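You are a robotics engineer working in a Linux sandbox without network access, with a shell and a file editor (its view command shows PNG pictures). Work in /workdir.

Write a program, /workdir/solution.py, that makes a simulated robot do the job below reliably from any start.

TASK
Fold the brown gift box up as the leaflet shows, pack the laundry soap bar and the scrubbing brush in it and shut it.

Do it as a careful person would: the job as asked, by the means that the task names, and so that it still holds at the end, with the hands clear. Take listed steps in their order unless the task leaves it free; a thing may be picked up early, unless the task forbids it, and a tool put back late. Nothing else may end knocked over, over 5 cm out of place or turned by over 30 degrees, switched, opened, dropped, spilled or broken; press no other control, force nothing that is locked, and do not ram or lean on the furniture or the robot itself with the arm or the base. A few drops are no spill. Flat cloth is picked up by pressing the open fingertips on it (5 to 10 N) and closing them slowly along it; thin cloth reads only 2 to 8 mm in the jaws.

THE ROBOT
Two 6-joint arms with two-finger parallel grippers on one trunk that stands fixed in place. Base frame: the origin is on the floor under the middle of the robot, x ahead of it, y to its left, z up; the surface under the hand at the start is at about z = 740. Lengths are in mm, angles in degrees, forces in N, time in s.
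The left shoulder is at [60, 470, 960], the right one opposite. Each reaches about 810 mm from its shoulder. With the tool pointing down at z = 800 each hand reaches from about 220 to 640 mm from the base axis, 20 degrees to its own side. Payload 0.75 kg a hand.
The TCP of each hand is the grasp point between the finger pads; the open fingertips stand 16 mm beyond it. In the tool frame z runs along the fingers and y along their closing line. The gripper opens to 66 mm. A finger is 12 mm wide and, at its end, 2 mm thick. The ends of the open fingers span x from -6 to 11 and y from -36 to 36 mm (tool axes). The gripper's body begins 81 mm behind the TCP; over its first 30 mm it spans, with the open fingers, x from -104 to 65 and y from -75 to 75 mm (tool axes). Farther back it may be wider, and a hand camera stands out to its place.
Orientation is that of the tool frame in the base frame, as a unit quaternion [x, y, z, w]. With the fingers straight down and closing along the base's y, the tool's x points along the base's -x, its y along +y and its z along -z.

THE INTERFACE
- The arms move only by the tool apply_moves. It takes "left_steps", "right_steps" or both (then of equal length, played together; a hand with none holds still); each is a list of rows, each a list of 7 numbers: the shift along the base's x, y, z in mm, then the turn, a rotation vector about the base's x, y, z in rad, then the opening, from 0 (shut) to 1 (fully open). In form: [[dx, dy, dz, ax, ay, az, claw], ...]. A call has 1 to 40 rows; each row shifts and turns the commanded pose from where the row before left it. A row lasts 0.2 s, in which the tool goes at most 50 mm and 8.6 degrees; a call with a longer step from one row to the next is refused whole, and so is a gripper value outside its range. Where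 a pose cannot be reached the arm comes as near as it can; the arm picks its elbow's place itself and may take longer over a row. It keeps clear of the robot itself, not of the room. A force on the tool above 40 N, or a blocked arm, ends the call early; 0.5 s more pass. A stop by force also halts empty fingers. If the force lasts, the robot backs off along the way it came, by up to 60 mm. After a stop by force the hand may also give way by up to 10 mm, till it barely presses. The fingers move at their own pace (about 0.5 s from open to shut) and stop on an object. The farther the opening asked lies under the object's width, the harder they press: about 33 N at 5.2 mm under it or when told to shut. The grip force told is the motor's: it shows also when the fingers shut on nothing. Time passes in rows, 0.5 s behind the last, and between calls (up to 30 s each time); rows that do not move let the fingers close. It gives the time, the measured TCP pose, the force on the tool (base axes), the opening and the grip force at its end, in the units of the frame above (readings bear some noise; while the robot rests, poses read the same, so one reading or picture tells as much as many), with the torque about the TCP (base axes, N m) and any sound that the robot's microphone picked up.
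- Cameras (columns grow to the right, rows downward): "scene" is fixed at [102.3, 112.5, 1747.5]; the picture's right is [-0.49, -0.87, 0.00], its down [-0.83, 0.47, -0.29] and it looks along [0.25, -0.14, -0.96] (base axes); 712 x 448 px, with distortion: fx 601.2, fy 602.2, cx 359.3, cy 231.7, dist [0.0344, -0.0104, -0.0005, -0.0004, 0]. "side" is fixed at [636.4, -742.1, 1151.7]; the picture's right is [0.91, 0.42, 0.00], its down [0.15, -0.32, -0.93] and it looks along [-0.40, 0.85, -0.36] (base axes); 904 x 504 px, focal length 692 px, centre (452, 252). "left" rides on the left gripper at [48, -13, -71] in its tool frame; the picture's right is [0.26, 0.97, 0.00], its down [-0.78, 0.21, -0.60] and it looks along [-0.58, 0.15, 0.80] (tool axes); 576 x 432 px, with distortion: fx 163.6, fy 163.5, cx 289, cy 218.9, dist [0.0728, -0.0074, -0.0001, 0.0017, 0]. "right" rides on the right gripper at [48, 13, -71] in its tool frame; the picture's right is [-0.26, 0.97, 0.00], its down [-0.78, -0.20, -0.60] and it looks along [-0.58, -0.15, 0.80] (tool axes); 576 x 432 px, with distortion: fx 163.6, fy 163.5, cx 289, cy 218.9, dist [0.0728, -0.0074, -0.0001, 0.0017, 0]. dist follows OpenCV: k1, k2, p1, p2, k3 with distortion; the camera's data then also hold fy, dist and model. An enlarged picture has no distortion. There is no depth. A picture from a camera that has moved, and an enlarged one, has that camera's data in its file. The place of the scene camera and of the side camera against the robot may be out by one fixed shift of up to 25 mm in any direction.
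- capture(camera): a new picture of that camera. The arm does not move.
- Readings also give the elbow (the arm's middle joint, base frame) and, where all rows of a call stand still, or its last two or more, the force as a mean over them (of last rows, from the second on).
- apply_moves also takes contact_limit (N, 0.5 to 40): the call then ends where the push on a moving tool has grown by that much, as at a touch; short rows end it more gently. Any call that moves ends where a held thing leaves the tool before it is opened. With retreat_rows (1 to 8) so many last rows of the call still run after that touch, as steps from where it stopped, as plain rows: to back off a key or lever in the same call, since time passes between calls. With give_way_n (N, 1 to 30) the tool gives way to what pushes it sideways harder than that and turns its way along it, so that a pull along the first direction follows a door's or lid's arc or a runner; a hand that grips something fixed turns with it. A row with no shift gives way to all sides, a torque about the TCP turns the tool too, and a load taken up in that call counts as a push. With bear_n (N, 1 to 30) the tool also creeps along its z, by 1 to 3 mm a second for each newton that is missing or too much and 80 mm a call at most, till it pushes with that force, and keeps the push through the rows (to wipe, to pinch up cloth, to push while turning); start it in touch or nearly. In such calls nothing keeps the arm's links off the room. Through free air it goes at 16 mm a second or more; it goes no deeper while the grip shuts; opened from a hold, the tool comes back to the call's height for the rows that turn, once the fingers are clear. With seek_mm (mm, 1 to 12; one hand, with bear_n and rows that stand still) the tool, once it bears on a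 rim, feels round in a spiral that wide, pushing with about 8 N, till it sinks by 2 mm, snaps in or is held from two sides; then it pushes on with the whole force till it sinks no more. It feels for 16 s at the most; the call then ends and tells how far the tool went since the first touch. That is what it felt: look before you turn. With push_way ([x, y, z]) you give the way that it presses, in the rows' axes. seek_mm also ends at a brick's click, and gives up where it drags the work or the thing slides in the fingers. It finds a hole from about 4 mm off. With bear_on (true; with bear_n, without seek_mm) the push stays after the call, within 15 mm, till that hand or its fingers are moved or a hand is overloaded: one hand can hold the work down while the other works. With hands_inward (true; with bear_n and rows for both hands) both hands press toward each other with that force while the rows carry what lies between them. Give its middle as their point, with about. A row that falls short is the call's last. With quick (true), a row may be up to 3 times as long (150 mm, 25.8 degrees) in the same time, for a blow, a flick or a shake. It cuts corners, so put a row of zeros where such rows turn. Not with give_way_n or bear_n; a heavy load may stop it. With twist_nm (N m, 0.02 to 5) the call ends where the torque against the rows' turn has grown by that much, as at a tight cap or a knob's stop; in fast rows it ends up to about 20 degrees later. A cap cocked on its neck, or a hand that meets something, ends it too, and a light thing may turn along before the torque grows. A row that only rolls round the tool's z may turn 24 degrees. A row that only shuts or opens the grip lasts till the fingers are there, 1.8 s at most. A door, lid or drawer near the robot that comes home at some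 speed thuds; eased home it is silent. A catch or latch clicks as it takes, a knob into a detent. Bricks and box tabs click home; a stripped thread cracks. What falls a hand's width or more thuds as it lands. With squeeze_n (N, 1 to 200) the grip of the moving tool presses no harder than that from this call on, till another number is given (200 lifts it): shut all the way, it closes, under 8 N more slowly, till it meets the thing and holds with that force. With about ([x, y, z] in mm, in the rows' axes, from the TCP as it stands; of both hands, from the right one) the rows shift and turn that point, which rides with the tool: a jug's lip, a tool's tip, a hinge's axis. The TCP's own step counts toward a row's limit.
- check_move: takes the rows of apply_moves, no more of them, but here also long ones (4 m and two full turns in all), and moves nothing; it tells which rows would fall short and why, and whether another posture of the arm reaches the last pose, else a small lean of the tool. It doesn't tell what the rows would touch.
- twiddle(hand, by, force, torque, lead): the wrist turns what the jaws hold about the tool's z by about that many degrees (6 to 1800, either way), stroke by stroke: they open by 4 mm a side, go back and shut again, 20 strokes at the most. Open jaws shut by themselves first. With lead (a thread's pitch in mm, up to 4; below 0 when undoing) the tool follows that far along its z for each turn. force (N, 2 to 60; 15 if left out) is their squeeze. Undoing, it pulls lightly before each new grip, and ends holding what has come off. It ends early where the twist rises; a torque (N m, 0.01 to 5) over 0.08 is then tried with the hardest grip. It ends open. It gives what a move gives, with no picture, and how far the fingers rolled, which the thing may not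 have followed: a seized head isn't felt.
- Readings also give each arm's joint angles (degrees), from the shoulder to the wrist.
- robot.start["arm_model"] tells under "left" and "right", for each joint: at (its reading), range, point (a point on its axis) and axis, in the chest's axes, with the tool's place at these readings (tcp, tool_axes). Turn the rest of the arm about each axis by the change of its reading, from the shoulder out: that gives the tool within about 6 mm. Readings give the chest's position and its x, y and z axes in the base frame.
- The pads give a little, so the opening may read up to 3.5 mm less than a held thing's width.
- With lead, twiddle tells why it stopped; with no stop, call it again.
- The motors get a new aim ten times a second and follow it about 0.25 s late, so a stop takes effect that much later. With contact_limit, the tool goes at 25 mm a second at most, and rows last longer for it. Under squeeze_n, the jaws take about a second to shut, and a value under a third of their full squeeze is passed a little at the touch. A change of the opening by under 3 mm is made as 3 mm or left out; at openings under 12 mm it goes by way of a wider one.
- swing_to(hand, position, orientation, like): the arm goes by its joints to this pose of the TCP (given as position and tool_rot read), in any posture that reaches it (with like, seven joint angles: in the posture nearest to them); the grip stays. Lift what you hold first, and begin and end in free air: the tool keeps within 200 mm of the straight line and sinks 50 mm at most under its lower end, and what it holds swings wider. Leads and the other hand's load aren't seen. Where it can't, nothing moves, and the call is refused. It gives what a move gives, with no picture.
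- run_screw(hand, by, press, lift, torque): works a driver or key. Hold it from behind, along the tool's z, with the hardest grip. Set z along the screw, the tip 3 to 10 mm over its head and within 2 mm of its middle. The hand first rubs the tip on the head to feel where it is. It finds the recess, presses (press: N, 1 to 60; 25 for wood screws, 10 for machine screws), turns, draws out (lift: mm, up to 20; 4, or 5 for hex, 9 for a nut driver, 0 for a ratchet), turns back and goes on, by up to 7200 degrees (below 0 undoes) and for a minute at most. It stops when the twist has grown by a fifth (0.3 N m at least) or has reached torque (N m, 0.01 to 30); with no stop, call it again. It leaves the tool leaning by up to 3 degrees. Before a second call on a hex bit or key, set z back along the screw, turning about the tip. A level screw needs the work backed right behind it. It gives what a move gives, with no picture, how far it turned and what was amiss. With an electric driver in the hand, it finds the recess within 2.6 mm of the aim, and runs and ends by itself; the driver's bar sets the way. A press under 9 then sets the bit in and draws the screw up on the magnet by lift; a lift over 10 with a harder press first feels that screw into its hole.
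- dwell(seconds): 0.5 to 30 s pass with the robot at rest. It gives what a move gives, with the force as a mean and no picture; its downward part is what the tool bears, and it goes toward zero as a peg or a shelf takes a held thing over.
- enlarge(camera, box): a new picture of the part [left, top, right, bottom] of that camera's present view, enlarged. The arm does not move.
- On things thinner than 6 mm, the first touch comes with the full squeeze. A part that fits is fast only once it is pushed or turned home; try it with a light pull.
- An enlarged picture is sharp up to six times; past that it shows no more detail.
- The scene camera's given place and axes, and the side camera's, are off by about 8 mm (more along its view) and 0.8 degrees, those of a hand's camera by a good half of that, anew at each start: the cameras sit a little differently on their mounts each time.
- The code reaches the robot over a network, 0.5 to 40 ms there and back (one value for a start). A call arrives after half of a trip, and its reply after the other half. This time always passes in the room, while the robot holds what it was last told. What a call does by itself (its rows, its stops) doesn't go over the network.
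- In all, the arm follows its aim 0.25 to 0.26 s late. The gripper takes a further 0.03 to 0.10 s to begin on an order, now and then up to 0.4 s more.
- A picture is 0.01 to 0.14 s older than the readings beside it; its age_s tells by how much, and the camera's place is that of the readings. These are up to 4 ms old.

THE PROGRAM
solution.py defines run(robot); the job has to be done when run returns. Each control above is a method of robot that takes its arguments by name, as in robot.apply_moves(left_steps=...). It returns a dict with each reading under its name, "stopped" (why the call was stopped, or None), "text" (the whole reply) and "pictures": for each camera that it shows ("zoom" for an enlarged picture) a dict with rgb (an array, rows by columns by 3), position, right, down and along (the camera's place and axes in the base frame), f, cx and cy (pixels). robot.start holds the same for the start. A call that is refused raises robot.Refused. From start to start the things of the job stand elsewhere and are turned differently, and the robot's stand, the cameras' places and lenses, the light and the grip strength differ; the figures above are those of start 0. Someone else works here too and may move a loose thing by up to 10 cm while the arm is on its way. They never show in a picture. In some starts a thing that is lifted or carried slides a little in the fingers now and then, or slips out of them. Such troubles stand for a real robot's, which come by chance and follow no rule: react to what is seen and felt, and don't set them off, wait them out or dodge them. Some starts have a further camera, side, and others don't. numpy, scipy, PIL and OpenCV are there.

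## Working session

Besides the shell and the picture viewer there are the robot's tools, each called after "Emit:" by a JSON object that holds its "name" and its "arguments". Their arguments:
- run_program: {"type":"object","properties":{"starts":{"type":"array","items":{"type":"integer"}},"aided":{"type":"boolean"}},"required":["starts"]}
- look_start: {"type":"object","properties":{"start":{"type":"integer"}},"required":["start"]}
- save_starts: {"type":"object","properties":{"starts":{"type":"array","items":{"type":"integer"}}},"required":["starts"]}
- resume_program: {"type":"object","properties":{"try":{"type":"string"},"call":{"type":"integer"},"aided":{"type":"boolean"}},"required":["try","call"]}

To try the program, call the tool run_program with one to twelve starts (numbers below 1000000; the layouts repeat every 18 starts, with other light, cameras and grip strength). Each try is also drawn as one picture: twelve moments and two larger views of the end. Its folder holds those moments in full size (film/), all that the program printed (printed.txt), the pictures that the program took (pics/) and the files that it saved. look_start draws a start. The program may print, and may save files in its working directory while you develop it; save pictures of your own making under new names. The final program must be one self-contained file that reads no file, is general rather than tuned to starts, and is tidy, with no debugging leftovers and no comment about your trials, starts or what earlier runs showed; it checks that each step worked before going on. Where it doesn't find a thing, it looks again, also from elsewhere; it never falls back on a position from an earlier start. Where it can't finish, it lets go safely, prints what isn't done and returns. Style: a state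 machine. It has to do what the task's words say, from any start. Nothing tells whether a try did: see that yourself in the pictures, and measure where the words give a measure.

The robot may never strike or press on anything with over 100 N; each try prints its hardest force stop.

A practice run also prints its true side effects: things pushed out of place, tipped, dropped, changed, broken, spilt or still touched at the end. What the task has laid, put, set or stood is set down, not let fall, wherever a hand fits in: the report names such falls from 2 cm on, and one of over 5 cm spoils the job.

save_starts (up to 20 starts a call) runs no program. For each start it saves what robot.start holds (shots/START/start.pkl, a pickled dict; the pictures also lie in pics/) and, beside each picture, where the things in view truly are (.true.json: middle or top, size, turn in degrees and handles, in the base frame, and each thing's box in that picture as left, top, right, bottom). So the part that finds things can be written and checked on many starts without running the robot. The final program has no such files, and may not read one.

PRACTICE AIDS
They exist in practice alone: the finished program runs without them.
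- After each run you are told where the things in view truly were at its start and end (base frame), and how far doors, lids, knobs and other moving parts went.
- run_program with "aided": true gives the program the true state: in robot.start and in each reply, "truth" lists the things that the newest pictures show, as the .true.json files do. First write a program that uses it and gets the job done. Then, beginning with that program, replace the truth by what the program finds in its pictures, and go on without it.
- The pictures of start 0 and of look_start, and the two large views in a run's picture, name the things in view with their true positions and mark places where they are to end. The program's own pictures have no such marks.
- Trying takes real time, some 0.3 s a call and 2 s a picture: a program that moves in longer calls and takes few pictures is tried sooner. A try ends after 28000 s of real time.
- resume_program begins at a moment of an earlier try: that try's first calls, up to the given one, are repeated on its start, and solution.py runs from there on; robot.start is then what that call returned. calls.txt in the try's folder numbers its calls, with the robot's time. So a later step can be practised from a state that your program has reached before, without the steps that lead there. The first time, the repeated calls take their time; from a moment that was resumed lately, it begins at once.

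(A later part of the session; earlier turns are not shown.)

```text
truly, parts that move: brown gift box right side turns from 90 (shut) to 0 (open) degrees: -0 at the start, -0 to 161.1 on the way, 90.6 at the end; brown gift box right back ear turns from 90 (shut) to 0 (open) degrees: 0 at the start, -77.7 to 172 on the way, 89.5 at the end; brown gift box right front ear turns from 90 (shut) to 0 (open) degrees: -0 at the start, -77.8 to 172 on the way, 89.6 at the end; brown gift box back wall turns from 90 (shut) to 0 (open) degrees: -0 at the start, -3.5 to 90.5 on the way, 87.9 at the end; brown gift box front wall turns from 90 (shut) to 0 (open) degrees: -0 at the start, -0.1 to 90.5 on the way, 89.5 at the end; brown gift box wall top turns from 90 (shut) to 0 (open) degrees: -0 at the start, -0.1 to 93.3 on the way, 93.2 at the end; brown gift box right lid wing turns from 90 (shut) to 0 (open) degrees: 0 at the start, 0 to 172 on the way, 92.2 at the end; brown gift box inner wall turns from 90 (shut) to 0 (open) degrees: -0 at the start, -0 to 111 on the way, 86.1 at the end

start 28: the program ran to its end; ended at 959 s after 731 calls; force stops 0; side effects: none; picture: runs/071_start28/film.png
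truly, at the start (base frame, mm): brown gift box middle [368.0, 22.0, 741.0], turned -15.0 degrees; laundry soap bar middle [268.0, -358.0, 754.0], turned -53.0 degrees; brown gift box inside top [368.0, 24.0, 743.0], turned -15.0 degrees; scrubbing brush middle [528.0, -373.0, 755.0], turned 176.0 degrees; brown gift box back wall middle [395.0, 124.0, 741.0], turned to -0.0 degrees (shut 90.0, open 0.0); brown gift box left side middle [252.0, 53.0, 741.0], turned to 0.0 degrees (shut 90.0, open 0.0); brown gift box left back ear middle [279.0, 152.0, 741.0], turned to 0.0 degrees (shut 90.0, open 0.0); brown gift box front wall middle [341.0, -80.0, 741.0], turned to -0.0 degrees (shut 90.0, open 0.0); brown gift box right side middle [484.0, -9.0, 741.0], turned to -0.0 degrees (shut 90.0, open 0.0); brown gift box left front ear middle [225.0, -46.0, 741.0], turned to -0.0 degrees (shut 90.0, open 0.0); brown gift box wall top middle [332.0, -110.0, 741.0], turned to -0.0 degrees (shut 90.0, open 0.0); brown gift box right back ear middle [511.0, 90.0, 741.0], turned to 0.0 degrees (shut 90.0, open 0.0); brown gift box lid middle [422.0, 220.0, 741.0], turned to 0.0 degrees (shut 90.0, open 0.0); brown gift box right front ear middle [457.0, -108.0, 741.0], turned to -0.0 degrees (shut 90.0, open 0.0); brown gift box inner wall middle [324.0, -141.0, 741.0], turned to -0.0 degrees (shut 90.0, open 0.0); brown gift box left lid wing middle [317.0, 252.0, 741.0], turned to 0.0 degrees (shut 90.0, open 0.0)
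truly, at the end (base frame, mm): brown gift box middle [346.0, -7.0, 741.0], turned -23.0 degrees; laundry soap bar middle [383.0, -12.0, 757.0], turned -111.0 degrees; brown gift box inside top [346.0, -6.0, 743.0], turned -23.0 degrees; scrubbing brush middle [321.0, 8.0, 758.0], turned -112.0 degrees; brown gift box left back ear middle [318.0, 84.0, 769.0], turned to 89.5 degrees (shut 90.0, open 0.0); brown gift box wall top middle [317.0, -75.0, 799.0], turned to 82.7 degrees (shut 90.0, open 0.0); brown gift box left lid wing middle [268.0, 31.0, 773.0], turned to 91.3 degrees (shut 90.0, open 0.0); brown gift box left side middle [262.0, 28.0, 770.0], turned to 91.3 degrees (shut 90.0, open 0.0); brown gift box front wall middle [315.0, -78.0, 770.0], turned to 89.6 degrees (shut 90.0, open 0.0); brown gift box left front ear middle [260.0, -51.0, 769.0], turned to 89.6 degrees (shut 90.0, open 0.0); brown gift box inner wall middle [318.0, -72.0, 771.0], turned to 96.5 degrees (shut 90.0, open 0.0); brown gift box lid flap middle [320.0, -67.0, 768.0], turned to 85.1 degrees (shut 90.0, open 0.0); brown gift box back wall middle [376.0, 64.0, 770.0], turned to 87.9 degrees (shut 90.0, open 0.0); brown gift box lid middle [348.0, -1.0, 795.0], turned to 94.7 degrees (shut 90.0, open 0.0); brown gift box right front ear middle [373.0, -99.0, 770.0], turned to 89.6 degrees (shut 90.0, open 0.0); brown gift box right back ear middle [431.0, 36.0, 770.0], turned to 89.5 degrees (shut 90.0, open 0.0)
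truly, parts that move: brown gift box back wall turns from 90 (shut) to 0 (open) degrees: -0 at the start, -1.3 to 90.5 on the way, 87.9 at the end; brown gift box left side turns from 90 (shut) to 0 (open) degrees: 0 at the start, 0 to 161.2 on the way, 91.3 at the end; brown gift box left back ear turns from 90 (shut) to 0 (open) degrees: 0 at the start, -77.9 to 172 on the way, 89.5 at the end; brown gift box front wall turns from 90 (shut) to 0 (open) degrees: -0 at the start, -0.1 to 90.5 on the way, 89.6 at the end; brown gift box right side turns from 90 (shut) to 0 (open) degrees: -0 at the start, -0 to 158.9 on the way, 90.8 at the end; brown gift box left front ear turns from 90 (shut) to 0 (open) degrees: -0 at the start, -78 to 172 on the way, 89.6 at the end; brown gift box wall top turns from 90 (shut) to 0 (open) degrees: -0 at the start, -0.2 to 82.7 on the way, 82.7 at the end; brown gift box right back ear turns from 90 (shut) to 0 (open) degrees: 0 at the start, -71.2 to 172 on the way, 89.5 at the end

start 33: the program ran to its end; ended at 1007 s after 767 calls; force stops 0; side effects: none; picture: runs/071_start33/film.png
truly, at the start (base frame, mm): brown gift box middle [398.0, 59.0, 741.0], turned 38.0 degrees; laundry soap bar middle [357.0, -330.0, 754.0], turned 12.0 degrees; brown gift box inside top [397.0, 60.0, 743.0], turned 38.0 degrees; scrubbing brush middle [336.0, -225.0, 755.0], turned 8.0 degrees; brown gift box left side middle [303.0, -16.0, 741.0], turned to 0.0 degrees (shut 90.0, open 0.0); brown gift box back wall middle [333.0, 141.0, 741.0], turned to -0.0 degrees (shut 90.0, open 0.0); brown gift box left back ear middle [240.0, 65.0, 741.0], turned to 0.0 degrees (shut 90.0, open 0.0); brown gift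 box front wall middle [463.0, -24.0, 741.0], turned to -0.0 degrees (shut 90.0, open 0.0); brown gift box left front ear middle [367.0, -96.0, 741.0], turned to -0.0 degrees (shut 90.0, open 0.0); brown gift box wall top middle [483.0, -49.0, 741.0], turned to -0.0 degrees (shut 90.0, open 0.0); brown gift box right side middle [493.0, 133.0, 741.0], turned to -0.0 degrees (shut 90.0, open 0.0); brown gift box right back ear middle [429.0, 213.0, 741.0], turned to 0.0 degrees (shut 90.0, open 0.0); brown gift box inner wall middle [502.0, -74.0, 741.0], turned to -0.0 degrees (shut 90.0, open 0.0); brown gift box lid middle [271.0, 220.0, 741.0], turned to -0.0 degrees (shut 90.0, open 0.0); brown gift box left lid wing middle [184.0, 156.0, 741.0], turned to 0.0 degrees (shut 90.0, open 0.0); brown gift box right front ear middle [556.0, 52.0, 741.0], turned to -0.0 degrees (shut 90.0, open 0.0)
truly, at the end (base frame, mm): brown gift box middle [362.0, 11.0, 741.0], turned -30.0 degrees; laundry soap bar middle [396.0, 3.0, 757.0], turned 60.0 degrees; brown gift box inside top [363.0, 12.0, 743.0], turned -30.0 degrees; scrubbing brush middle [334.0, 38.0, 758.0], turned 62.0 degrees; brown gift box wall top middle [326.0, -53.0, 799.0], turned to 89.6 degrees (shut 90.0, open 0.0); brown gift box left back ear middle [346.0, 105.0, 769.0], turned to 89.5 degrees (shut 90.0, open 0.0); brown gift box left lid wing middle [291.0, 57.0, 773.0], turned to 95.1 degrees (shut 90.0, open 0.0); brown gift box front wall middle [324.0, -56.0, 770.0], turned to 89.5 degrees (shut 90.0, open 0.0); brown gift box left side middle [284.0, 56.0, 770.0], turned to 91.3 degrees (shut 90.0, open 0.0); brown gift box inner wall middle [327.0, -50.0, 770.0], turned to 89.7 degrees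 (shut 90.0, open 0.0); brown gift box lid flap middle [330.0, -46.0, 768.0], turned to 85.1 degrees (shut 90.0, open 0.0); brown gift box left front ear middle [272.0, -22.0, 769.0], turned to 89.6 degrees (shut 90.0, open 0.0); brown gift box right front ear middle [379.0, -84.0, 769.0], turned to 89.6 degrees (shut 90.0, open 0.0); brown gift box lid middle [366.0, 17.0, 795.0], turned to 94.7 degrees (shut 90.0, open 0.0); brown gift box back wall middle [401.0, 78.0, 770.0], turned to 87.9 degrees (shut 90.0, open 0.0); brown gift box right lid wing middle [438.0, -28.0, 773.0], turned to 94.7 degrees (shut 90.0, open 0.0)
truly, parts that move: brown gift box left side turns from 90 (shut) to 0 (open) degrees: 0 at the start, 0 to 161.3 on the way, 91.3 at the end; brown gift box back wall turns from 90 (shut) to 0 (open) degrees: -0 at the start, -1.5 to 90.5 on the way, 87.9 at the end; brown gift box left back ear turns from 90 (shut) to 0 (open) degrees: 0 at the start, -78.2 to 172 on the way, 89.5 at the end; brown gift box front wall turns from 90 (shut) to 0 (open) degrees: -0 at the start, -0.1 to 90.6 on the way, 89.5 at the end; brown gift box left front ear turns from 90 (shut) to 0 (open) degrees: -0 at the start, -78.2 to 172 on the way, 89.6 at the end; brown gift box wall top turns from 90 (shut) to 0 (open) degrees: -0 at the start, -0.1 to 92.5 on the way, 89.6 at the end; brown gift box right side turns from 90 (shut) to 0 (open) degrees: -0 at the start, -0 to 161.4 on the way, 91.3 at the end; brown gift box right back ear turns from 90 (shut) to 0 (open) degrees: 0 at the start, -78.9 to 172 on the way, 89.5 at the end

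start 37: the program ran to its end; ended at 1032 s after 765 calls; force stops 0; side effects: none; picture: runs/071_start37/film.png
truly, at the start (base frame, mm): brown gift box middle [353.0, 105.0, 741.0], turned 32.0 degrees; laundry soap bar middle [486.0, -139.0, 754.0], turned 98.0 degrees; brown gift box inside top [352.0, 107.0, 743.0], turned 32.0 degrees; scrubbing brush middle [595.0, -108.0, 755.0], turned -58.0 degrees; brown gift box left front ear middle [305.0, -45.0, 741.0], turned to -0.0 degrees (shut 90.0, open 0.0); brown gift box back wall middle [297.0, 195.0, 741.0], turned to -0.0 degrees (shut 90.0, open 0.0); brown gift box inner wall middle [442.0, -38.0, 741.0], turned to -0.0 degrees (shut 90.0, open 0.0); brown gift box wall top middle [425.0, -11.0, 741.0], turned to -0.0 degrees (shut 90.0, open 0.0); brown gift box left side middle [251.0, 42.0, 741.0], turned to -0.0 degrees (shut 90.0, open 0.0); brown gift box front wall middle [408.0, 16.0, 741.0], turned to -0.0 degrees (shut 90.0, open 0.0); brown gift box left back ear middle [196.0, 129.0, 741.0], turned to 0.0 degrees (shut 90.0, open 0.0); brown gift box right side middle [455.0, 169.0, 741.0], turned to -0.0 degrees (shut 90.0, open 0.0); brown gift box right back ear middle [400.0, 256.0, 741.0], turned to 0.0 degrees (shut 90.0, open 0.0); brown gift box lid middle [244.0, 280.0, 741.0], turned to 0.0 degrees (shut 90.0, open 0.0); brown gift box right front ear middle [509.0, 82.0, 741.0], turned to -0.0 degrees (shut 90.0, open 0.0); brown gift box left lid wing middle [150.0, 225.0, 741.0], turned to 0.0 degrees (shut 90.0, open 0.0)
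truly, at the end (base frame, mm): brown gift box middle [390.0, 39.0, 741.0], turned -22.0 degrees; laundry soap bar middle [433.0, 35.0, 757.0], turned 72.0 degrees; brown gift box inside top [391.0, 41.0, 743.0], turned -22.0 degrees; scrubbing brush middle [363.0, 52.0, 758.0], turned 67.0 degrees; brown gift box wall top middle [363.0, -29.0, 798.0], turned to 92.8 degrees (shut 90.0, open 0.0); brown gift box left back ear middle [359.0, 130.0, 770.0], turned to 89.6 degrees (shut 90.0, open 0.0); brown gift box left lid wing middle [312.0, 75.0, 774.0], turned to 91.7 degrees (shut 90.0, open 0.0); brown gift box left side middle [305.0, 73.0, 770.0], turned to 89.7 degrees (shut 90.0, open 0.0); brown gift box left front ear middle [305.0, -6.0, 770.0], turned to 89.6 degrees (shut 90.0, open 0.0); brown gift box front wall middle [362.0, -32.0, 770.0], turned to 89.5 degrees (shut 90.0, open 0.0); brown gift box inner wall middle [365.0, -26.0, 770.0], turned to 86.4 degrees (shut 90.0, open 0.0); brown gift box lid flap middle [366.0, -22.0, 768.0], turned to 85.3 degrees (shut 90.0, open 0.0); brown gift box lid middle [393.0, 46.0, 795.0], turned to 94.5 degrees (shut 90.0, open 0.0); brown gift box back wall middle [419.0, 111.0, 770.0], turned to 87.9 degrees (shut 90.0, open 0.0); brown gift box right front ear middle [420.0, -52.0, 769.0], turned to 89.6 degrees (shut 90.0, open 0.0); brown gift box right back ear middle [474.0, 85.0, 769.0], turned to 89.5 degrees (shut 90.0, open 0.0)
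truly, parts that move: brown gift box left front ear turns from 90 (shut) to 0 (open) degrees: -0 at the start, -76.2 to 172 on the way, 89.6 at the end; brown gift box back wall turns from 90 (shut) to 0 (open) degrees: -0 at the start, -1.8 to 90.5 on the way, 87.9 at the end; brown gift box inner wall turns from 90 (shut) to 0 (open) degrees: -0 at the start, -0 to 109.8 on the way, 86.4 at the end; brown gift box wall top turns from 90 (shut) to 0 (open) degrees: -0 at the start, -0 to 97.4 on the way, 92.8 at the end; brown gift box left side turns from 90 (shut) to 0 (open) degrees: -0 at the start, -0 to 160.9 on the way, 89.7 at the end; brown gift box front wall turns from 90 (shut) to 0 (open) degrees: -0 at the start, -0.1 to 90.5 on the way, 89.5 at the end; brown gift box left back ear turns from 90 (shut) to 0 (open) degrees: 0 at the start, -77.2 to 172 on the way, 89.6 at the end; brown gift box right side turns from 90 (shut) to 0 (open) degrees: -0 at the start, -0 to 161.3 on the way, 91.3 at the end

start 42: the program ran to its end; ended at 1140 s after 865 calls; force stops 0; side effects: none; picture: runs/071_start42/film.png
truly, at the start (base frame, mm): brown gift box middle [366.0, 19.0, 741.0], turned -17.0 degrees; laundry soap bar middle [292.0, -232.0, 754.0], turned 177.0 degrees; brown gift box inside top [367.0, 21.0, 743.0], turned -17.0 degrees; scrubbing brush middle [474.0, -275.0, 755.0], turned -43.0 degrees; brown gift box back wall middle [397.0, 120.0, 741.0], turned to -0.0 degrees (shut 90.0, open 0.0); brown gift box left side middle [251.0, 55.0, 741.0], turned to 0.0 degrees (shut 90.0, open 0.0); brown gift box left back ear middle [281.0, 153.0, 741.0], turned to 0.0 degrees (shut 90.0, open 0.0); brown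 gift box front wall middle [335.0, -81.0, 741.0], turned to -0.0 degrees (shut 90.0, open 0.0); brown gift box right side middle [481.0, -16.0, 741.0], turned to -0.0 degrees (shut 90.0, open 0.0); brown gift box left front ear middle [221.0, -44.0, 741.0], turned to -0.0 degrees (shut 90.0, open 0.0); brown gift box lid middle [426.0, 216.0, 741.0], turned to 0.0 degrees (shut 90.0, open 0.0); brown gift box right back ear middle [511.0, 83.0, 741.0], turned to 0.0 degrees (shut 90.0, open 0.0); brown gift box left lid wing middle [323.0, 251.0, 741.0], turned to 0.0 degrees (shut 90.0, open 0.0); brown gift box wall top middle [326.0, -112.0, 741.0], turned to -0.0 degrees (shut 90.0, open 0.0); brown gift box inner wall middle [317.0, -142.0, 741.0], turned to -0.0 degrees (shut 90.0, open 0.0); brown gift box right front ear middle [451.0, -114.0, 741.0], turned to -0.0 degrees (shut 90.0, open 0.0)
truly, at the end (base frame, mm): brown gift box middle [314.0, -34.0, 741.0], turned -27.0 degrees; laundry soap bar middle [346.0, -44.0, 757.0], turned -120.0 degrees; brown gift box inside top [314.0, -32.0, 743.0], turned -27.0 degrees; scrubbing brush middle [291.0, -7.0, 758.0], turned 63.0 degrees; brown gift box left back ear middle [292.0, 60.0, 769.0], turned to 89.5 degrees (shut 90.0, open 0.0); brown gift box wall top middle [281.0, -99.0, 798.0], turned to 90.5 degrees (shut 90.0, open 0.0); brown gift box left lid wing middle [239.0, 9.0, 773.0], turned to 93.2 degrees (shut 90.0, open 0.0); brown gift box left side middle [233.0, 7.0, 770.0], turned to 91.3 degrees (shut 90.0, open 0.0); brown gift box front wall middle [279.0, -102.0, 770.0], turned to 89.5 degrees (shut 90.0, open 0.0); brown gift box inner wall middle [282.0, -96.0, 770.0], turned to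 88.8 degrees (shut 90.0, open 0.0); brown gift box lid flap middle [284.0, -92.0, 768.0], turned to 85.1 degrees (shut 90.0, open 0.0); brown gift box left front ear middle [226.0, -72.0, 769.0], turned to 89.6 degrees (shut 90.0, open 0.0); brown gift box back wall middle [349.0, 36.0, 770.0], turned to 87.9 degrees (shut 90.0, open 0.0); brown gift box right front ear middle [336.0, -127.0, 770.0], turned to 89.6 degrees (shut 90.0, open 0.0); brown gift box lid middle [317.0, -27.0, 795.0], turned to 94.7 degrees (shut 90.0, open 0.0); brown gift box right back ear middle [402.0, 4.0, 770.0], turned to 89.5 degrees (shut 90.0, open 0.0)
truly, parts that move: brown gift box back wall turns from 90 (shut) to 0 (open) degrees: -0 at the start, -5.5 to 90.6 on the way, 87.9 at the end; brown gift box left side turns from 90 (shut) to 0 (open) degrees: 0 at the start, 0 to 160.4 on the way, 91.3 at the end; brown gift box left back ear turns from 90 (shut) to 0 (open) degrees: 0 at the start, -74.6 to 172 on the way, 89.5 at the end; brown gift box front wall turns from 90 (shut) to 0 (open) degrees: -0 at the start, -0.2 to 90.5 on the way, 89.5 at the end; brown gift box right side turns from 90 (shut) to 0 (open) degrees: -0 at the start, -0 to 157 on the way, 89.7 at the end; brown gift box left front ear turns from 90 (shut) to 0 (open) degrees: -0 at the start, -74.7 to 172 on the way, 89.6 at the end; brown gift box lid turns from 90 (shut) to 0 (open) degrees: 0 at the start, -0.9 to 94.7 on the way, 94.7 at the end; brown gift box right back ear turns from 90 (shut) to 0 (open) degrees: 0 at the start, -65 to 172 on the way, 89.5 at the end

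start 45: the program ran to its end; ended at 1189 s after 901 calls; force stops 0; side effects: none; picture: runs/071_start45/film.png
truly, at the start (base frame, mm): brown gift box middle [405.0, 123.0, 741.0], turned 78.0 degrees; laundry soap bar middle [567.0, -108.0, 754.0], turned -90.0 degrees; brown gift box inside top [403.0, 124.0, 743.0], turned 78.0 degrees; scrubbing brush middle [696.0, -181.0, 755.0], turned 119.0 degrees; brown gift box right back ear middle [330.0, 262.0, 741.0], turned to 0.0 degrees (shut 90.0, open 0.0); brown gift box back wall middle [302.0, 146.0, 741.0], turned to -0.0 degrees (shut 90.0, open 0.0); brown gift box right side middle [431.0, 241.0, 741.0], turned to -0.0 degrees (shut 90.0, open 0.0); brown gift box right lid wing middle [224.0, 274.0, 741.0], turned to 0.0 degrees (shut 90.0, open 0.0); brown gift box lid middle [204.0, 167.0, 741.0], turned to -0.0 degrees (shut 90.0, open 0.0); brown gift box right front ear middle [531.0, 219.0, 741.0], turned to -0.0 degrees (shut 90.0, open 0.0); brown gift box left side middle [379.0, 6.0, 741.0], turned to 0.0 degrees (shut 90.0, open 0.0); brown gift box front wall middle [508.0, 101.0, 741.0], turned to -0.0 degrees (shut 90.0, open 0.0); brown gift box left front ear middle [479.0, -16.0, 741.0], turned to -0.0 degrees (shut 90.0, open 0.0); brown gift box left back ear middle [279.0, 28.0, 741.0], turned to 0.0 degrees (shut 90.0, open 0.0); brown gift box wall top middle [539.0, 94.0, 741.0], turned to -0.0 degrees (shut 90.0, open 0.0); brown gift box left lid wing middle [178.0, 62.0, 741.0], turned to 0.0 degrees (shut 90.0, open 0.0)
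truly, at the end (base frame, mm): brown gift box middle [373.0, 3.0, 741.0], turned -21.0 degrees; laundry soap bar middle [411.0, -3.0, 757.0], turned -111.0 degrees; brown gift box inside top [374.0, 5.0, 743.0], turned -21.0 degrees; scrubbing brush middle [346.0, 20.0, 758.0], turned -112.0 degrees; brown gift box left back ear middle [342.0, 94.0, 769.0], turned to 89.5 degrees (shut 90.0, open 0.0); brown gift box wall top middle [347.0, -65.0, 798.0], turned to 94.1 degrees (shut 90.0, open 0.0); brown gift box left lid wing middle [294.0, 38.0, 773.0], turned to 90.7 degrees (shut 90.0, open 0.0); brown gift box left side middle [288.0, 36.0, 770.0], turned to 91.3 degrees (shut 90.0, open 0.0); brown gift box left front ear middle [290.0, -44.0, 769.0], turned to 89.6 degrees (shut 90.0, open 0.0); brown gift box front wall middle [346.0, -69.0, 770.0], turned to 89.5 degrees (shut 90.0, open 0.0); brown gift box inner wall middle [348.0, -62.0, 770.0], turned to 85.1 degrees (shut 90.0, open 0.0); brown gift box lid flap middle [350.0, -58.0, 768.0], turned to 85.1 degrees (shut 90.0, open 0.0); brown gift box back wall middle [401.0, 76.0, 770.0], turned to 87.9 degrees (shut 90.0, open 0.0); brown gift box lid middle [376.0, 10.0, 795.0], turned to 94.7 degrees (shut 90.0, open 0.0); brown gift box right front ear middle [405.0, -87.0, 769.0], turned to 89.6 degrees (shut 90.0, open 0.0); brown gift box right back ear middle [457.0, 50.0, 769.0], turned to 89.5 degrees (shut 90.0, open 0.0)
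truly, parts that move: brown gift box right back ear turns from 90 (shut) to 0 (open) degrees: 0 at the start, -78.2 to 172 on the way, 89.5 at the end; brown gift box back wall turns from 90 (shut) to 0 (open) degrees: -0 at the start, -1.3 to 90.5 on the way, 87.9 at the end; brown gift box right side turns from 90 (shut) to 0 (open) degrees: -0 at the start, -0 to 161.2 on the way, 91.3 at the end; brown gift box right lid wing turns from 90 (shut) to 0 (open) degrees: 0 at the start, 0 to 172 on the way, 94.3 at the end; brown gift box lid turns from 90 (shut) to 0 (open) degrees: -0 at the start, -0.7 to 94.7 on the way, 94.7 at the end; brown gift box right front ear turns from 90 (shut) to 0 (open) degrees: -0 at the start, -78.3 to 172 on the way, 89.6 at the end; brown gift box left side turns from 90 (shut) to 0 (open) degrees: 0 at the start, 0 to 149.9 on the way, 91.3 at the end; brown gift box front wall turns from 90 (shut) to 0 (open) degrees: -0 at the start, -0.6 to 90.5 on the way, 89.5 at the end

start 46: the program ran to its end; ended at 913 s after 694 calls; force stops 1, the hardest at 43 N; side effects: none; picture: runs/071_start46/film.png
truly, at the start (base frame, mm): brown gift box middle [368.0, 22.0, 741.0], turned -15.0 degrees; laundry soap bar middle [268.0, -358.0, 754.0], turned -53.0 degrees; brown gift box inside top [368.0, 24.0, 743.0], turned -15.0 degrees; scrubbing brush middle [528.0, -373.0, 755.0], turned 176.0 degrees; brown gift box front wall middle [341.0, -80.0, 741.0], turned to -0.0 degrees (shut 90.0, open 0.0); brown gift box left side middle [252.0, 53.0, 741.0], turned to 0.0 degrees (shut 90.0, open 0.0); brown gift box back wall middle [395.0, 124.0, 741.0], turned to -0.0 degrees (shut 90.0, open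 0.0); brown gift box wall top middle [332.0, -110.0, 741.0], turned to -0.0 degrees (shut 90.0, open 0.0); brown gift box right side middle [484.0, -9.0, 741.0], turned to -0.0 degrees (shut 90.0, open 0.0); brown gift box left front ear middle [225.0, -46.0, 741.0], turned to -0.0 degrees (shut 90.0, open 0.0); brown gift box inner wall middle [324.0, -141.0, 741.0], turned to -0.0 degrees (shut 90.0, open 0.0); brown gift box left back ear middle [279.0, 152.0, 741.0], turned to 0.0 degrees (shut 90.0, open 0.0); brown gift box right front ear middle [457.0, -108.0, 741.0], turned to -0.0 degrees (shut 90.0, open 0.0); brown gift box right back ear middle [511.0, 90.0, 741.0], turned to 0.0 degrees (shut 90.0, open 0.0); brown gift box lid middle [422.0, 220.0, 741.0], turned to 0.0 degrees (shut 90.0, open 0.0); brown gift box left lid wing middle [317.0, 252.0, 741.0], turned to 0.0 degrees (shut 90.0, open 0.0)
truly, at the end (base frame, mm): brown gift box middle [393.0, 0.0, 741.0], turned -41.0 degrees; laundry soap bar middle [426.0, -11.0, 757.0], turned -130.0 degrees; brown gift box inside top [394.0, 2.0, 743.0], turned -41.0 degrees; scrubbing brush middle [380.0, 31.0, 758.0], turned -132.0 degrees; brown gift box wall top middle [344.0, -55.0, 798.0], turned to 94.4 degrees (shut 90.0, open 0.0); brown gift box left lid wing middle [331.0, 60.0, 773.0], turned to 93.6 degrees (shut 90.0, open 0.0); brown gift box left side middle [324.0, 60.0, 770.0], turned to 90.1 degrees (shut 90.0, open 0.0); brown gift box left back ear middle [394.0, 97.0, 770.0], turned to 89.5 degrees (shut 90.0, open 0.0); brown gift box front wall middle [342.0, -57.0, 770.0], turned to 89.5 degrees (shut 90.0, open 0.0); brown gift box inner wall middle [347.0, -52.0, 770.0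], turned to 84.8 degrees (shut 90.0, open 0.0); brown gift box right front ear middle [391.0, -95.0, 770.0], turned to 89.6 degrees (shut 90.0, open 0.0); brown gift box lid flap middle [350.0, -49.0, 768.0], turned to 85.1 degrees (shut 90.0, open 0.0); brown gift box left front ear middle [298.0, -14.0, 770.0], turned to 89.6 degrees (shut 90.0, open 0.0); brown gift box lid middle [397.0, 6.0, 795.0], turned to 94.7 degrees (shut 90.0, open 0.0); brown gift box back wall middle [444.0, 59.0, 770.0], turned to 87.9 degrees (shut 90.0, open 0.0); brown gift box right side middle [461.0, -59.0, 770.0], turned to 90.5 degrees (shut 90.0, open 0.0)
truly, parts that move: brown gift box front wall turns from 90 (shut) to 0 (open) degrees: -0 at the start, -0.1 to 90.5 on the way, 89.5 at the end; brown gift box left side turns from 90 (shut) to 0 (open) degrees: 0 at the start, 0 to 161.3 on the way, 90.1 at the end; brown gift box back wall turns from 90 (shut) to 0 (open) degrees: -0 at the start, -1.4 to 90.4 on the way, 87.9 at the end; brown gift box wall top turns from 90 (shut) to 0 (open) degrees: -0 at the start, -0.3 to 97.5 on the way, 94.4 at the end; brown gift box right side turns from 90 (shut) to 0 (open) degrees: -0 at the start, -0 to 158.5 on the way, 90.5 at the end; brown gift box left front ear turns from 90 (shut) to 0 (open) degrees: -0 at the start, -76.8 to 172 on the way, 89.6 at the end; brown gift box inner wall turns from 90 (shut) to 0 (open) degrees: -0 at the start, -0.2 to 111.1 on the way, 84.8 at the end; brown gift box left back ear turns from 90 (shut) to 0 (open) degrees: 0 at the start, -78 to 172 on the way, 89.5 at the end

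start 51: the program ran to its end; ended at 1014 s after 792 calls; force stops 1, the hardest at 40 N; side effects: none; picture: runs/071_start51/film.png
truly, at the start (base frame, mm): brown gift box middle [398.0, 58.0, 741.0], turned 38.0 degrees; laundry soap bar middle [357.0, -330.0, 754.0], turned 12.0 degrees; brown gift box inside top [397.0, 60.0, 743.0], turned 38.0 degrees; scrubbing brush middle [336.0, -225.0, 755.0], turned 8.0 degrees; brown gift box left back ear middle [240.0, 65.0, 741.0], turned to 0.0 degrees (shut 90.0, open 0.0); brown gift box left side middle [303.0, -16.0, 741.0], turned to 0.0 degrees (shut 90.0, open 0.0); brown gift box back wall middle [333.0, 141.0, 741.0], turned to -0.0 degrees (shut 90.0, open 0.0); brown gift box left lid wing middle [184.0, 156.0, 741.0], turned to 0.0 degrees (shut 90.0, open 0.0); brown gift box lid middle [271.0, 220.0, 741.0], turned to -0.0 degrees (shut 90.0, open 0.0); brown gift box left front ear middle [367.0, -96.0, 741.0], turned to -0.0 degrees (shut 90.0, open 0.0); brown gift box front wall middle [463.0, -24.0, 741.0], turned to -0.0 degrees (shut 90.0, open 0.0); brown gift box right back ear middle [429.0, 213.0, 741.0], turned to 0.0 degrees (shut 90.0, open 0.0); brown gift box right side middle [493.0, 133.0, 741.0], turned to -0.0 degrees (shut 90.0, open 0.0); brown gift box wall top middle [483.0, -50.0, 741.0], turned to -0.0 degrees (shut 90.0, open 0.0); brown gift box right lid wing middle [355.0, 290.0, 741.0], turned to 0.0 degrees (shut 90.0, open 0.0); brown gift box lid flap middle [212.0, 295.0, 741.0], turned to 0.0 degrees (shut 90.0, open 0.0)
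truly, at the end (base frame, mm): brown gift box middle [378.0, 4.0, 741.0], turned -29.0 degrees; laundry soap bar middle [412.0, -4.0, 757.0], turned 62.0 degrees; brown gift box inside top [379.0, 6.0, 743.0], turned -29.0 degrees; scrubbing brush middle [356.0, 27.0, 758.0], turned 61.0 degrees; brown gift box wall top middle [343.0, -60.0, 799.0], turned to 86.7 degrees (shut 90.0, open 0.0); brown gift box left lid wing middle [305.0, 51.0, 773.0], turned to 91.6 degrees (shut 90.0, open 0.0); brown gift box left back ear middle [360.0, 99.0, 770.0], turned to 89.5 degrees (shut 90.0, open 0.0); brown gift box left side middle [299.0, 49.0, 770.0], turned to 90.1 degrees (shut 90.0, open 0.0); brown gift box front wall middle [341.0, -63.0, 770.0], turned to 89.5 degrees (shut 90.0, open 0.0); brown gift box inner wall middle [344.0, -56.0, 771.0], turned to 92.6 degrees (shut 90.0, open 0.0); brown gift box left front ear middle [288.0, -29.0, 770.0], turned to 89.6 degrees (shut 90.0, open 0.0); brown gift box lid flap middle [347.0, -52.0, 768.0], turned to 85.1 degrees (shut 90.0, open 0.0); brown gift box right front ear middle [396.0, -90.0, 769.0], turned to 89.6 degrees (shut 90.0, open 0.0); brown gift box lid middle [382.0, 11.0, 795.0], turned to 94.7 degrees (shut 90.0, open 0.0); brown gift box back wall middle [416.0, 72.0, 770.0], turned to 87.9 degrees (shut 90.0, open 0.0); brown gift box right lid wing middle [456.0, -33.0, 773.0], turned to 92.9 degrees (shut 90.0, open 0.0)
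truly, parts that move: brown gift box left back ear turns from 90 (shut) to 0 (open) degrees: 0 at the start, -78 to 172 on the way, 89.5 at the end; brown gift box left side turns from 90 (shut) to 0 (open) degrees: 0 at the start, 0 to 161.2 on the way, 90.1 at the end; brown gift box back wall turns from 90 (shut) to 0 (open) degrees: -0 at the start, -1 to 90.5 on the way, 87.9 at the end; brown gift box left lid wing turns from 90 (shut) to 0 (open) degrees: 0 at the start, 0 to 172 on the way, 91.6 at the end; brown gift box lid turns from 90 (shut) to 0 (open) degrees: -0 at the start, -0.6 to 94.7 on the way, 94.7 at the end; brown gift box left front ear turns from 90 (shut) to 0 (open) degrees: -0 at the start, -78 to 172 on the way, 89.6 at the end; brown gift box front wall turns from 90 (shut) to 0 (open) degrees: -0 at the start, -1.2 to 90.6 on the way, 89.5 at the end; brown gift box right back ear turns from 90 (shut) to 0 (open) degrees: 0 at the start, -78.9 to 172 on the way, 94.5 at the end
```

```bash
cd /workdir; cp -r src src_bak_071; for s in 19 24 27 28 33 37 42 45 46 51; do echo "--- $s"; grep -E 'TROUBLE|Not done|NOTE.*(stop|force|thud|left the|slid)' runs/071_start$s/printed.txt | cut -c1-200; done; cat dev/sec.py | head -30
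```

```text
--- 19
   TROUBLE the other hand cannot get at the ridge t=610 #449 (340,55,27) wt=70 rs=91
   TROUBLE the tabs did not click t=635 #469 (340,57,27) 
   TROUBLE the tabs did not click t=657 #487 (340,57,27) 
   TROUBLE the tabs did not click t=678 #504 (340,57,27) 
   TROUBLE the tabs did not click t=697 #521 (341,58,27) 
Not done: roll the front wall over the ears and lock its tabs; fold the lid's wings and flap; raise the back wall; pack the soap bar and the brush; shut the lid; see that the lid stays shut. Last trou
--- 24
   TROUBLE stopped in row 6 (left hand): the force on the tool passed its limit at 40 N (the readings are from after the  t=161 #126 (391,62,74) 
--- 27
   TROUBLE the soap bar has been moved t=994 #741 (389,5,-141) 
   TROUBLE the brush has been moved t=1036 #770 (389,5,-141) 
   TROUBLE the brush is not between the fingers t=1080 #803 (389,5,-141) 
   TROUBLE no free way for the arms t=1099 #816 (389,5,-141)  brush=613,-255,846,110,0
--- 28
   TROUBLE the soap bar is not between the fingers t=877 #669 (345,-6,-24) 
--- 33
   TROUBLE the soap bar is not between the fingers t=932 #709 (358,4,-31) 
--- 37
--- 42
--- 45
--- 46
   TROUBLE stopped in row 2 (right hand): the force on the tool passed its limit at 43 N (the readings are from after the t=29 #24 (368,24,-15) rs=9
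--- 51
   TROUBLE stopped in row 3 (left hand): the force on the tool passed its limit at 40 N (the readings are from after the  t=122 #108 (401,63,38) ls=4.8
   TROUBLE the tabs did not click t=594 #478 (444,-30,-2) fw=90 lfe=90 rfe=90
# usage: sec.py RUN REGEX [which..] : prints the sections (from a '==' line to the next) whose head matches
import sys,re,glob,os
W=int(os.environ.get('W',150))
for run in sys.argv[1].split(','):
    L=[l.rstrip() for l in open(glob.glob('/workdir/runs/'+run)[-1]+'/printed.txt') if l.strip()]
    heads=[i for i,l in enumerate(L) if l.startswith('== ')]+[len(L)]
    secs=[(a,b) for a,b in zip(heads,heads[1:]) if re.search(sys.argv[2],L[a])]
    if len(sys.argv)>3: secs=[secs[int(k)] for k in sys.argv[3:] if -len(secs)<=int(k)<len(secs)]
    print('-----',run)
    for a,b in secs:
        for l in L[a:b]:
            if os.environ.get('G') and not re.search(os.environ['G'],l) and not l.startswith('== '): continue
            l=re.sub(r' p bar=.*?(\||$)',r' \1',l) if not os.environ.get('ITEMS') else l
            l=re.sub(r'\[\(\[|\]\)\]|\.(?=[,\]])','',l)
            print(re.sub(' +',' ',l)[:W])
```

```bash
cd /workdir; grep -n '^==\|^####' runs/071_start19/printed.txt | cut -c1-130 | tail -22; python3 dev/sec.py 071_start19 'RollOver|PressTabs' | cut -c1-150 | head -120
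```

```text
65:== Carry box left cost 0.1 z 0,-2,-10 tip 90,0,37
69:== Nick left side left cost 0.1 z 1,0,-10 tip -121,0,3
83:== Fold left side right cost 2.0 z 4,0,-9 tip -149,-50,10 anchor 45,0,3 -1,-2,-10
99:#### EARS t=267 #207 (419,79,34) ls=87 lfe=-36 lbe=-36 rs=89 rfe=-40? rbe=-40 p bar=617,-292,754,17,0 brush=556,-226,755,-154,0
100:== TuckEar left front ear right cost 2.2 z 3,2,-9 tip -104,-97,25 anchor 25,50,3 0,0,-10
112:== TuckEar right back ear left cost 2.4 z -2,-3,-9 tip 109,100,19 anchor -50,-25,3 3,0,-10
126:== Move to 412,-30,333 cpu 55
127:== Carry box left cost 0.0 z 0,0,-10 tip -99,0,37
131:== TuckEar left back ear left cost 1.6 z 1,-2,-10 tip -105,87,20 anchor 25,-50,3 -1,2,-10
144:== StandSide left side left cost 0.9 z 3,0,-10 tip -113,30,49 anchor 45,-50,3 0,0,-10
151:== TuckEar right front ear right cost 2.2 z 0,3,-9 tip 114,-80,11 anchor -25,25,3 2,-1,-10
165:== StandSide right side right cost 1.2 z -4,3,-8 tip 114,-32,50 anchor -45,0,3 1,-2,-10
172:#### FRONT t=491 #361 (407,-24,-27) ls=88 lfe=91 lbe=90 rs=92 rfe=91 rbe=92 p bar=617,-292,754,17,0 brush=556,-226,755,-154,0 
173:== Move to 345,60,27 cpu 76
174:== Carry box right cost 0.9 z 0,2,-10 tip -92,-38,37
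178:== Nick inner wall right cost 1.3 z 2,1,-10 tip 14,-169,3
192:== RaiseFront front wall right cost 0.3 z 0,4,-9 tip -20,-198,10 anchor -25,45,3 -2,-1,-10
202:== RollOver inner wall right cost 3.1 z 2,4,-9 tip -51,-193,52 anchor -25,120,3 -3,0,-10
219:== PressTabs tabs right cost 0.0 z 0,0,-10 tip -72,-71,61
224:== PressTabs tabs right cost 0.0 z 0,0,-10 tip -72,-71,61
229:== PressTabs tabs right cost 0.0 z 0,0,-10 tip -72,-71,61
234:== PressTabs tabs right cost 0.0 z 0,0,-10 tip -72,-71,61
----- 071_start19
== RollOver inner wall right cost 3.1 z 2,4,-9 tip -51,-193,52 anchor -25,120,3 -3,0,-10
 glance err 8,2,-0 iw-4
 glance err 6,1,-0 iw-4
 lag 3,-5,-0 tip -50,-161,68 F -1,0,4 A -23,119,4 F -1,-1,-22 t=591 #433 (338,56,27) fw=56 wt=3.0 iw=12
 lag 2,-2,2 tip -51,-105,86 F 5,3,-1 A -23,119,4 F -1,-3,-21 t=593 #434 (338,56,27^2) fw=84 wt=4.2 iw=13 bw=2.1
 lag 1,2,1 tip -51,-94,84 F 6,5,-2 A -23,119,4 F -1,-4,-21 t=594 #435 (338,56,27^2) fw=90 wt=8.6 iw=17
 lag -4,6,4 tip -49,-93,75 F 8,7,-3 A -23,119,4 F -1,-2,-22 t=595 #436 (338,56,27) wt=30 iw=24 bw=0.3
 lag -7,6,1 tip -47,-93,68 F 6,6,-4 A -23,119,4 F -1,-2,-22 t=596 #437 (338,56,27) wt=52
 lag -4,1,0 tip -49,-89,57 F 4,5,-5 A -23,119,4 F -2,-1,-22 t=597 #438 (338,56,27) wt=70 iw=28
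 lag 2,-1,1 tip -53,-86,46 F 3,2,-3 A -23,119,4 F 0,-0,-23 t=598 #439 (338,56,27) wt=78 iw=35 lfe=92
 lag 1,2,2 tip -54,-91,33 F -0,-0,-6 A -23,119,4 F -2,-2,-22 t=599 #440 (338,56,27) wt=93 ls=90
 lag 0,0,-1 tip -53,-87,26 F -1,-3,-6 A -23,119,4 F -0,-2,-20 t=600 #441 (338,56,27) fw=88 wt=92 iw=47 lfe=90
 lag -1,-1,-1 tip -51,-88,18 F 0,-3,-5 A -23,119,4 F -1,-2,-21 t=601 #442 (338,56,27) iw=61
 lag -0,-2,-1 tip -51,-87,16 F -7,-9,3 A -23,119,4 F -1,-3,-21 t=602 #443 (338,56,27) wt=96 iw=64 rfe=90
 pinch 8.3 tip -49,-79,16 F 1,-6,2 A -23,118,4 F -2,-1,-23 t=604 #445 (339,56,27) fw=90 wt=71 iw=109 ls=88
 TROUBLE the other hand cannot get at the ridge t=610 #449 (340,55,27) wt=70 rs=91
 done t=621 #457 (340,55,27) fw=90 wt=70 iw=109 ls=88 lfe=90 lbe=90 rs=91? rfe=90? rbe=92 | err 8,1,0 wt-49 iw+42
== PressTabs tabs right cost 0.0 z 0,0,-10 tip -72,-71,61
 glance err 9,1,0 fw+4 wt-51 iw+43
 rocked tip -69,-69,63 F 1,-0,-18 A 137,334,309 F 0,-0,3 t=633 #468 (340,57,27)
 TROUBLE the tabs did not click t=635 #469 (340,57,27)
 done t=642 #475 (340,57,27) fw=90 wt=70 iw=108? ls=88 lfe=90 lbe=90 rs=91 rfe=90? rbe=92 | err 9,1,0 wt-49
== PressTabs tabs right cost 0.0 z 0,0,-10 tip -72,-71,61
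 glance err 9,0,1 wt-50 iw+40
 rocked tip -72,-71,64 F 9,4,-24 A 135,333,308 F -0,1,4 t=655 #486 (340,57,27)
 TROUBLE the tabs did not click t=657 #487 (340,57,27)
 done t=664 #493 (340,57,27) fw=90 wt=70 iw=108? ls=88 lfe=90 lbe=90 rs=91 rfe=90? rbe=92 | err 9,0,0 wt-49
== PressTabs tabs right cost 0.0 z 0,0,-10 tip -72,-71,61
 glance err 9,0,1 wt-49 iw+37
 rocked tip -70,-72,63 F 1,1,-21 A 135,333,308 F 1,-0,3 t=676 #503 (340,57,27)
 TROUBLE the tabs did not click t=678 #504 (340,57,27)
 done t=685 #510 (340,57,27) fw=90 wt=70 iw=108? ls=88 lfe=90 lbe=90 rs=91 rfe=90? rbe=92 | err 9,0,1 wt-49
== PressTabs tabs right cost 0.0 z 0,0,-10 tip -72,-71,61
 glance err 9,0,0 wt-49 iw+41
 rocked tip -72,-71,63 F 5,3,-22 A 137,335,305 F -0,-0,3 t=695 #520 (340,57,27)
 TROUBLE the tabs did not click t=697 #521 (341,58,27)
Not done: roll the front wall over the ears and lock its tabs; fold the lid's wings and flap; raise the back wall; pack the soap bar and the brush; sh
END t=700 #523 (341,58,27) fw=90 wt=70 iw=108 ls=88 lfe=90 lbe=90 rs=91 rfe=90 rbe=92 
```

```bash
cd /workdir; cat src/m3_plan.py
```

```text
# ---------------------------------------------------------------- planning

SIZES = {"soap bar": np.array([105.0, 48.0, 28.0]), "brush": np.array([100.0, 44.0, 31.0])}
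LEAFLET = np.array([(x, y, z) for x, z in ((0, 0), (90, 285)) for y in (-215, 215)], float)
LOW_JOINTS = np.array([-170.0, -95.0, 8.0, -160.0, 16.0, -162.0])
HIGH_JOINTS = np.array([170.0, 66.0, 165.0, 160.0, 120.0, 162.0])
LONGEST_STRETCH = 585.0
HOVER = 90.0
BODY_BERTH = 33.0  # the arms refuse to come nearer to the robot's body
TRIFLING, EASY, BEARABLE = 1.2, 3.0, 4.0  # costs of plans
PARKED = {"left": np.array([12.0, -25.0, 115.0, 0.0, 80.0, 0.0]), "right": np.array([12.0, -25.0, 115.0, 0.0, 80.0, 0.0])}


@dataclass
class World:
    """What is known of the room. The x of `edge` and of `leaflet` points away from the robot."""
    box: Frame
    edge: Frame
    leaflet: Frame
    things: dict
    angles: dict
    ends: tuple = (-np.inf, np.inf)  # of the table, along the y of `edge`
    failed: tuple = ()  # hands and poses from which a step went wrong

    def distance(self, points, skip=(), berth=BODY_BERTH):
        """Distance from points to the robot's platform and trunk (less a berth), the leaflet and the loose things."""
        nearest = np.minimum(cuboid_distance(points, *PLATFORM), np.hypot(points[..., 0], points[..., 1]) - TRUNK_RADIUS) - berth
        local = self.leaflet.inverse()(points)
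        nearest = np.minimum(nearest, np.maximum(0.3 * local[..., 2] - 0.95 * local[..., 0], abs(local[..., 1]) - 260))
        for name, frame in self.things.items():
            if name not in skip:
                size = SIZES[name]
                nearest = np.minimum(nearest, cuboid_distance(frame.inverse()(points), size * (-0.5, -0.5, 0),
                                                              size * (0.5, 0.5, 1)))
        return nearest

    def room(self, points):
        """Distance from points to anything but the arms."""
        to_box = box_distance(self.box.inverse()(points), self.angles)
        return np.minimum(np.minimum(self.distance(points), to_box), points[..., 2] - TABLE_Z)


@dataclass
class Way:
    """One way in which a hand may do its part of a step, as key poses in the box frame."""
    cost: float
    keys: list
    style: object = None


class Choice:
    """Ways with equally many key poses, less those that would run into the table or the box."""

    def __init__(self, ways, stages, touched=()):
        tcp = np.array([[key.tcp for key in way.keys] for way in ways])
        rot = np.array([[key.rot for key in way.keys] for way in ways])
        width = np.array([[key.width for key in way.keys] for way in ways])
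        balls = hand_balls(tcp, rot, width)
        fingers, body = balls[..., :FINGER_COUNT, :], balls[..., FINGER_COUNT:, :]
        room = (body[..., 2] - HAND_RADII[FINGER_COUNT:]).min((1, 2)) - 8
        for key, angles in stages:
            room = np.minimum(room, (box_distance(body[:, key], angles) - HAND_RADII[FINGER_COUNT:]).min(1) - 8)
            room = np.minimum(room, (box_distance(fingers[:, key], angles, touched) - HAND_RADII[:FINGER_COUNT]).min(1))
        keep = np.flatnonzero(room > 0)
        self.ways = [ways[i] for i in keep]
        self.tcp, self.rot, self.width = tcp[keep], rot[keep], width[keep]
        self.cost = np.array([way.cost for way in self.ways]) + np.maximum(0, 1 - room[keep] / 6)

    def within_reach(self, hand, world, touched=()):
        """The numbers of the ways that this arm can go, with their costs and the arm's spheres."""
        tcp, rot = world.box(self.tcp), world.box.rot @ self.rot
        q, stretch, _, _ = arm_inverse(hand, tcp, rot)
        slack = np.minimum(q - LOW_JOINTS, HIGH_JOINTS - q).min((1, 2))
        stretch = stretch.max(1)
        smooth = abs(np.diff(q, axis=1)).max((1, 2)) < 120
        found = np.flatnonzero((slack > 0) & (stretch < LONGEST_STRETCH) & smooth)
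        balls = arm_balls(hand, tcp[found], rot[found], self.width[found])
        room = (world.distance(balls, touched) - ARM_RADII).min((1, 2))
        cost = (self.cost[found] + np.maximum(0, 1 - slack[found] / 15) + np.maximum(0, stretch[found] - 545) / 40
                + np.maximum(0, 1 - room / 30))
        for who, pose in world.failed:
            alike = (np.linalg.norm(tcp[found, 0] - pose.tcp, axis=1) < 12) & (abs(rot[found, 0] - pose.rot).max((1, 2)) < 0.12)
            cost += 0.7 * alike * (who == hand)
        free = room > 8
        return found[free], cost[free], balls[free]


@functools.cache
def tool_turns(leans, azimuths, rolls):
    """Orientations of the tool that point down, upright or leaning, each with its lean."""
    return [(lean, tool_axes(turn(Z, azimuth) @ (sind(lean), 0, -cosd(lean)), Y) @ turn(Z, roll))
            for lean in leans for azimuth in range(0, 360, azimuths if lean else 360) for roll in range(0, 360, rolls)]


def anchor_ways(spots, leans=(0, 15, 28, 40), azimuths=30, rolls=45):
    """Shut fingers that press on one of these spots."""
    return [Way((lean / 35) ** 2, [tip_at(spot + Z * (HOVER - 20), rot), tip_at(spot, rot)], spot)
            for spot in spots for lean, rot in tool_turns(leans, azimuths, rolls)]


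@dataclass
class Plan:
    """Which hand works in which way, and how the other one holds the box meanwhile."""
    cost: float
    hand: str
    way: Way
    anchor: Way = None


def crowding(gaps):
    """What it costs that the arms come this near to each other."""
    return np.where(gaps > 12, np.maximum(0, 45 - gaps) / 15, np.inf)


def best_plan(step, world, enough=0.0):
    """The cheapest plan for a step, or the first whose cost is low enough, or None."""
    best = None
    for hand in HANDS:
        numbers, costs, balls = step.work.within_reach(hand, world, step.touched)
        if len(numbers) and step.anchors:
            holds, hold_costs, hold_balls = step.anchors.within_reach(OTHER[hand], world, step.touched)
            spots = np.array([step.anchors.ways[i].style for i in holds]).reshape(-1, 3)
            hold_costs = hold_costs + np.where(world.edge.inverse()(world.box(spots))[:, 0] > 25, 0, np.inf)
        for i in np.argsort(costs)[:12]:
            way = step.work.ways[numbers[i]]
            bound = best.cost if best else 12.0
            if costs[i] >= bound or (cost := costs[i] + step.surcharge(hand, way, world)) >= bound:
                continue
            if not step.anchors:
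                best = Plan(cost, hand, way)
                continue
            totals = cost + hold_costs + step.anchor_cost(way, spots)
            order = np.argsort(totals)
            for first in range(0, len(order), 60):
                some = order[first:first + 60]
                if totals[some[0]] >= bound:
                    break
                hovering, *pressing = hold_balls[some].swapaxes(0, 1)
                gaps = [arm_gap(balls[i, [0, -1]], hovering), *(arm_gap(balls[i], key) for key in pressing)]
                paid = totals[some] + crowding(np.min(gaps, axis=0))
                if paid.min() < bound:
                    bound = paid.min()
                    best = Plan(bound, hand, way, step.anchors.ways[holds[some[paid.argmin()]]])
            if best and best.cost <= enough:
                return best
    return best


def plan_cost(step, world):
    plan = best_plan(step, world, enough=TRIFLING)
    return max(TRIFLING, plan.cost) if plan and plan.cost < BEARABLE else 2 * BEARABLE


def joint_line(hand, start, end, count):
    """Poses along a straight line between two sets of joint angles and openings."""
    return [posed(hand, q) for q in np.linspace(start, end, count)]


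def find_route(rig, world, goals, busy=None, laden=None):
    """Postures through which the arms get to their goals without touching anything, or None.

    A hand without a goal comes back if it makes way; a busy one stays.
    """
    starts = {hand: rig.pose(hand) if hand == busy else rig.aim[hand] for hand in HANDS}
    goals, stops = {**starts, **goals}, {}
    for hand in HANDS:
        raised = [pose.shifted(Z * 110) for pose in (starts[hand], goals[hand])]
        stops[hand] = [posture(hand, starts[hand]), posture(hand, goals[hand]), np.append(PARKED[hand], goals[hand].width)]
        stops[hand] += [posture(hand, pose) for pose in raised if arm_inverse(hand, pose.tcp, pose.rot)[1] < 600]
        if hand == busy:
            del stops[hand][2:]

    @functools.cache
    def sweep(hand, a, b):
        poses = joint_line(hand, stops[hand][a], stops[hand][b], 16)
        balls = np.array([arm_balls(hand, pose.tcp, pose.rot, pose.width) for pose in poses])
        room = (world.room(balls) - ARM_RADII).min(1)
        if hand == laden:
            load = np.array([pose.tip() + np.outer((-32, 0, 32), pose.rot[:, 0]) for pose in poses])
            room = np.minimum(room, world.room(load).min(1) - 28)
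        return balls, room

    def is_free(here, there):
        (left, left_room), (right, right_room) = (sweep(hand, a, b) for hand, a, b in zip(HANDS, here, there))
        between = np.array([arm_gap(one, other[None])[0] for one, other in zip(left, right)])
        return all(room.min() > min(30, *room[[0, -1]] - 4, *room[[0, -1]] * 0.6) and room[1:-1].min() > min(8, room[0] - 4)
                   for room in (left_room, right_room, between))

    def duration(here, there):
        return 15 + max(abs(stops[hand][a] - stops[hand][b])[:6].max() for hand, a, b in zip(HANDS, here, there))

    pairs = list(itertools.product(*(range(len(stops[hand])) for hand in HANDS)))
    queue, reached = [(0.0, [(0, 0)])], set()
    while queue:
        time, route = heapq.heappop(queue)
        if route[-1] in reached or (len(route) > 1 and not is_free(*route[-2:])):
            continue
        if route[-1] == (1, 1):
            return [{hand: stops[hand][i] for hand, i in zip(HANDS, pair) if hand != busy} for pair in route]
        reached.add(route[-1])
        for pair in pairs:
            heapq.heappush(queue, (time + duration(route[-1], pair), route + [pair]))
    return None


def go_along(rig, route, step=49.0):
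    paths = {hand: [] for hand in route[0]}
    for here, there in zip(route, route[1:]):
        count = 1
        for hand in paths:
            poses = joint_line(hand, here[hand], there[hand], 9)
            for a, b in zip(poses, poses[1:]):
                spin = np.degrees(np.linalg.norm(to_rotvec(b.rot @ a.rot.T)))
                count = max(count, 8 * np.linalg.norm(b.tcp - a.tcp) / 42, 8 * spin / 7.8)
        for hand in paths:
            paths[hand] += joint_line(hand, here[hand], there[hand], int(count) + 2)[1:]
    rig.move(paths, step=step, angle=8.5)


def travel(rig, world, goals, laden=None):
    """Takes the hands through free air to their goals."""
    if not (route := find_route(rig, world, goals, laden=laden)):
        raise Trouble("no free way for the arms")
    go_along(rig, route, 25.0 if laden else 49.0)
```

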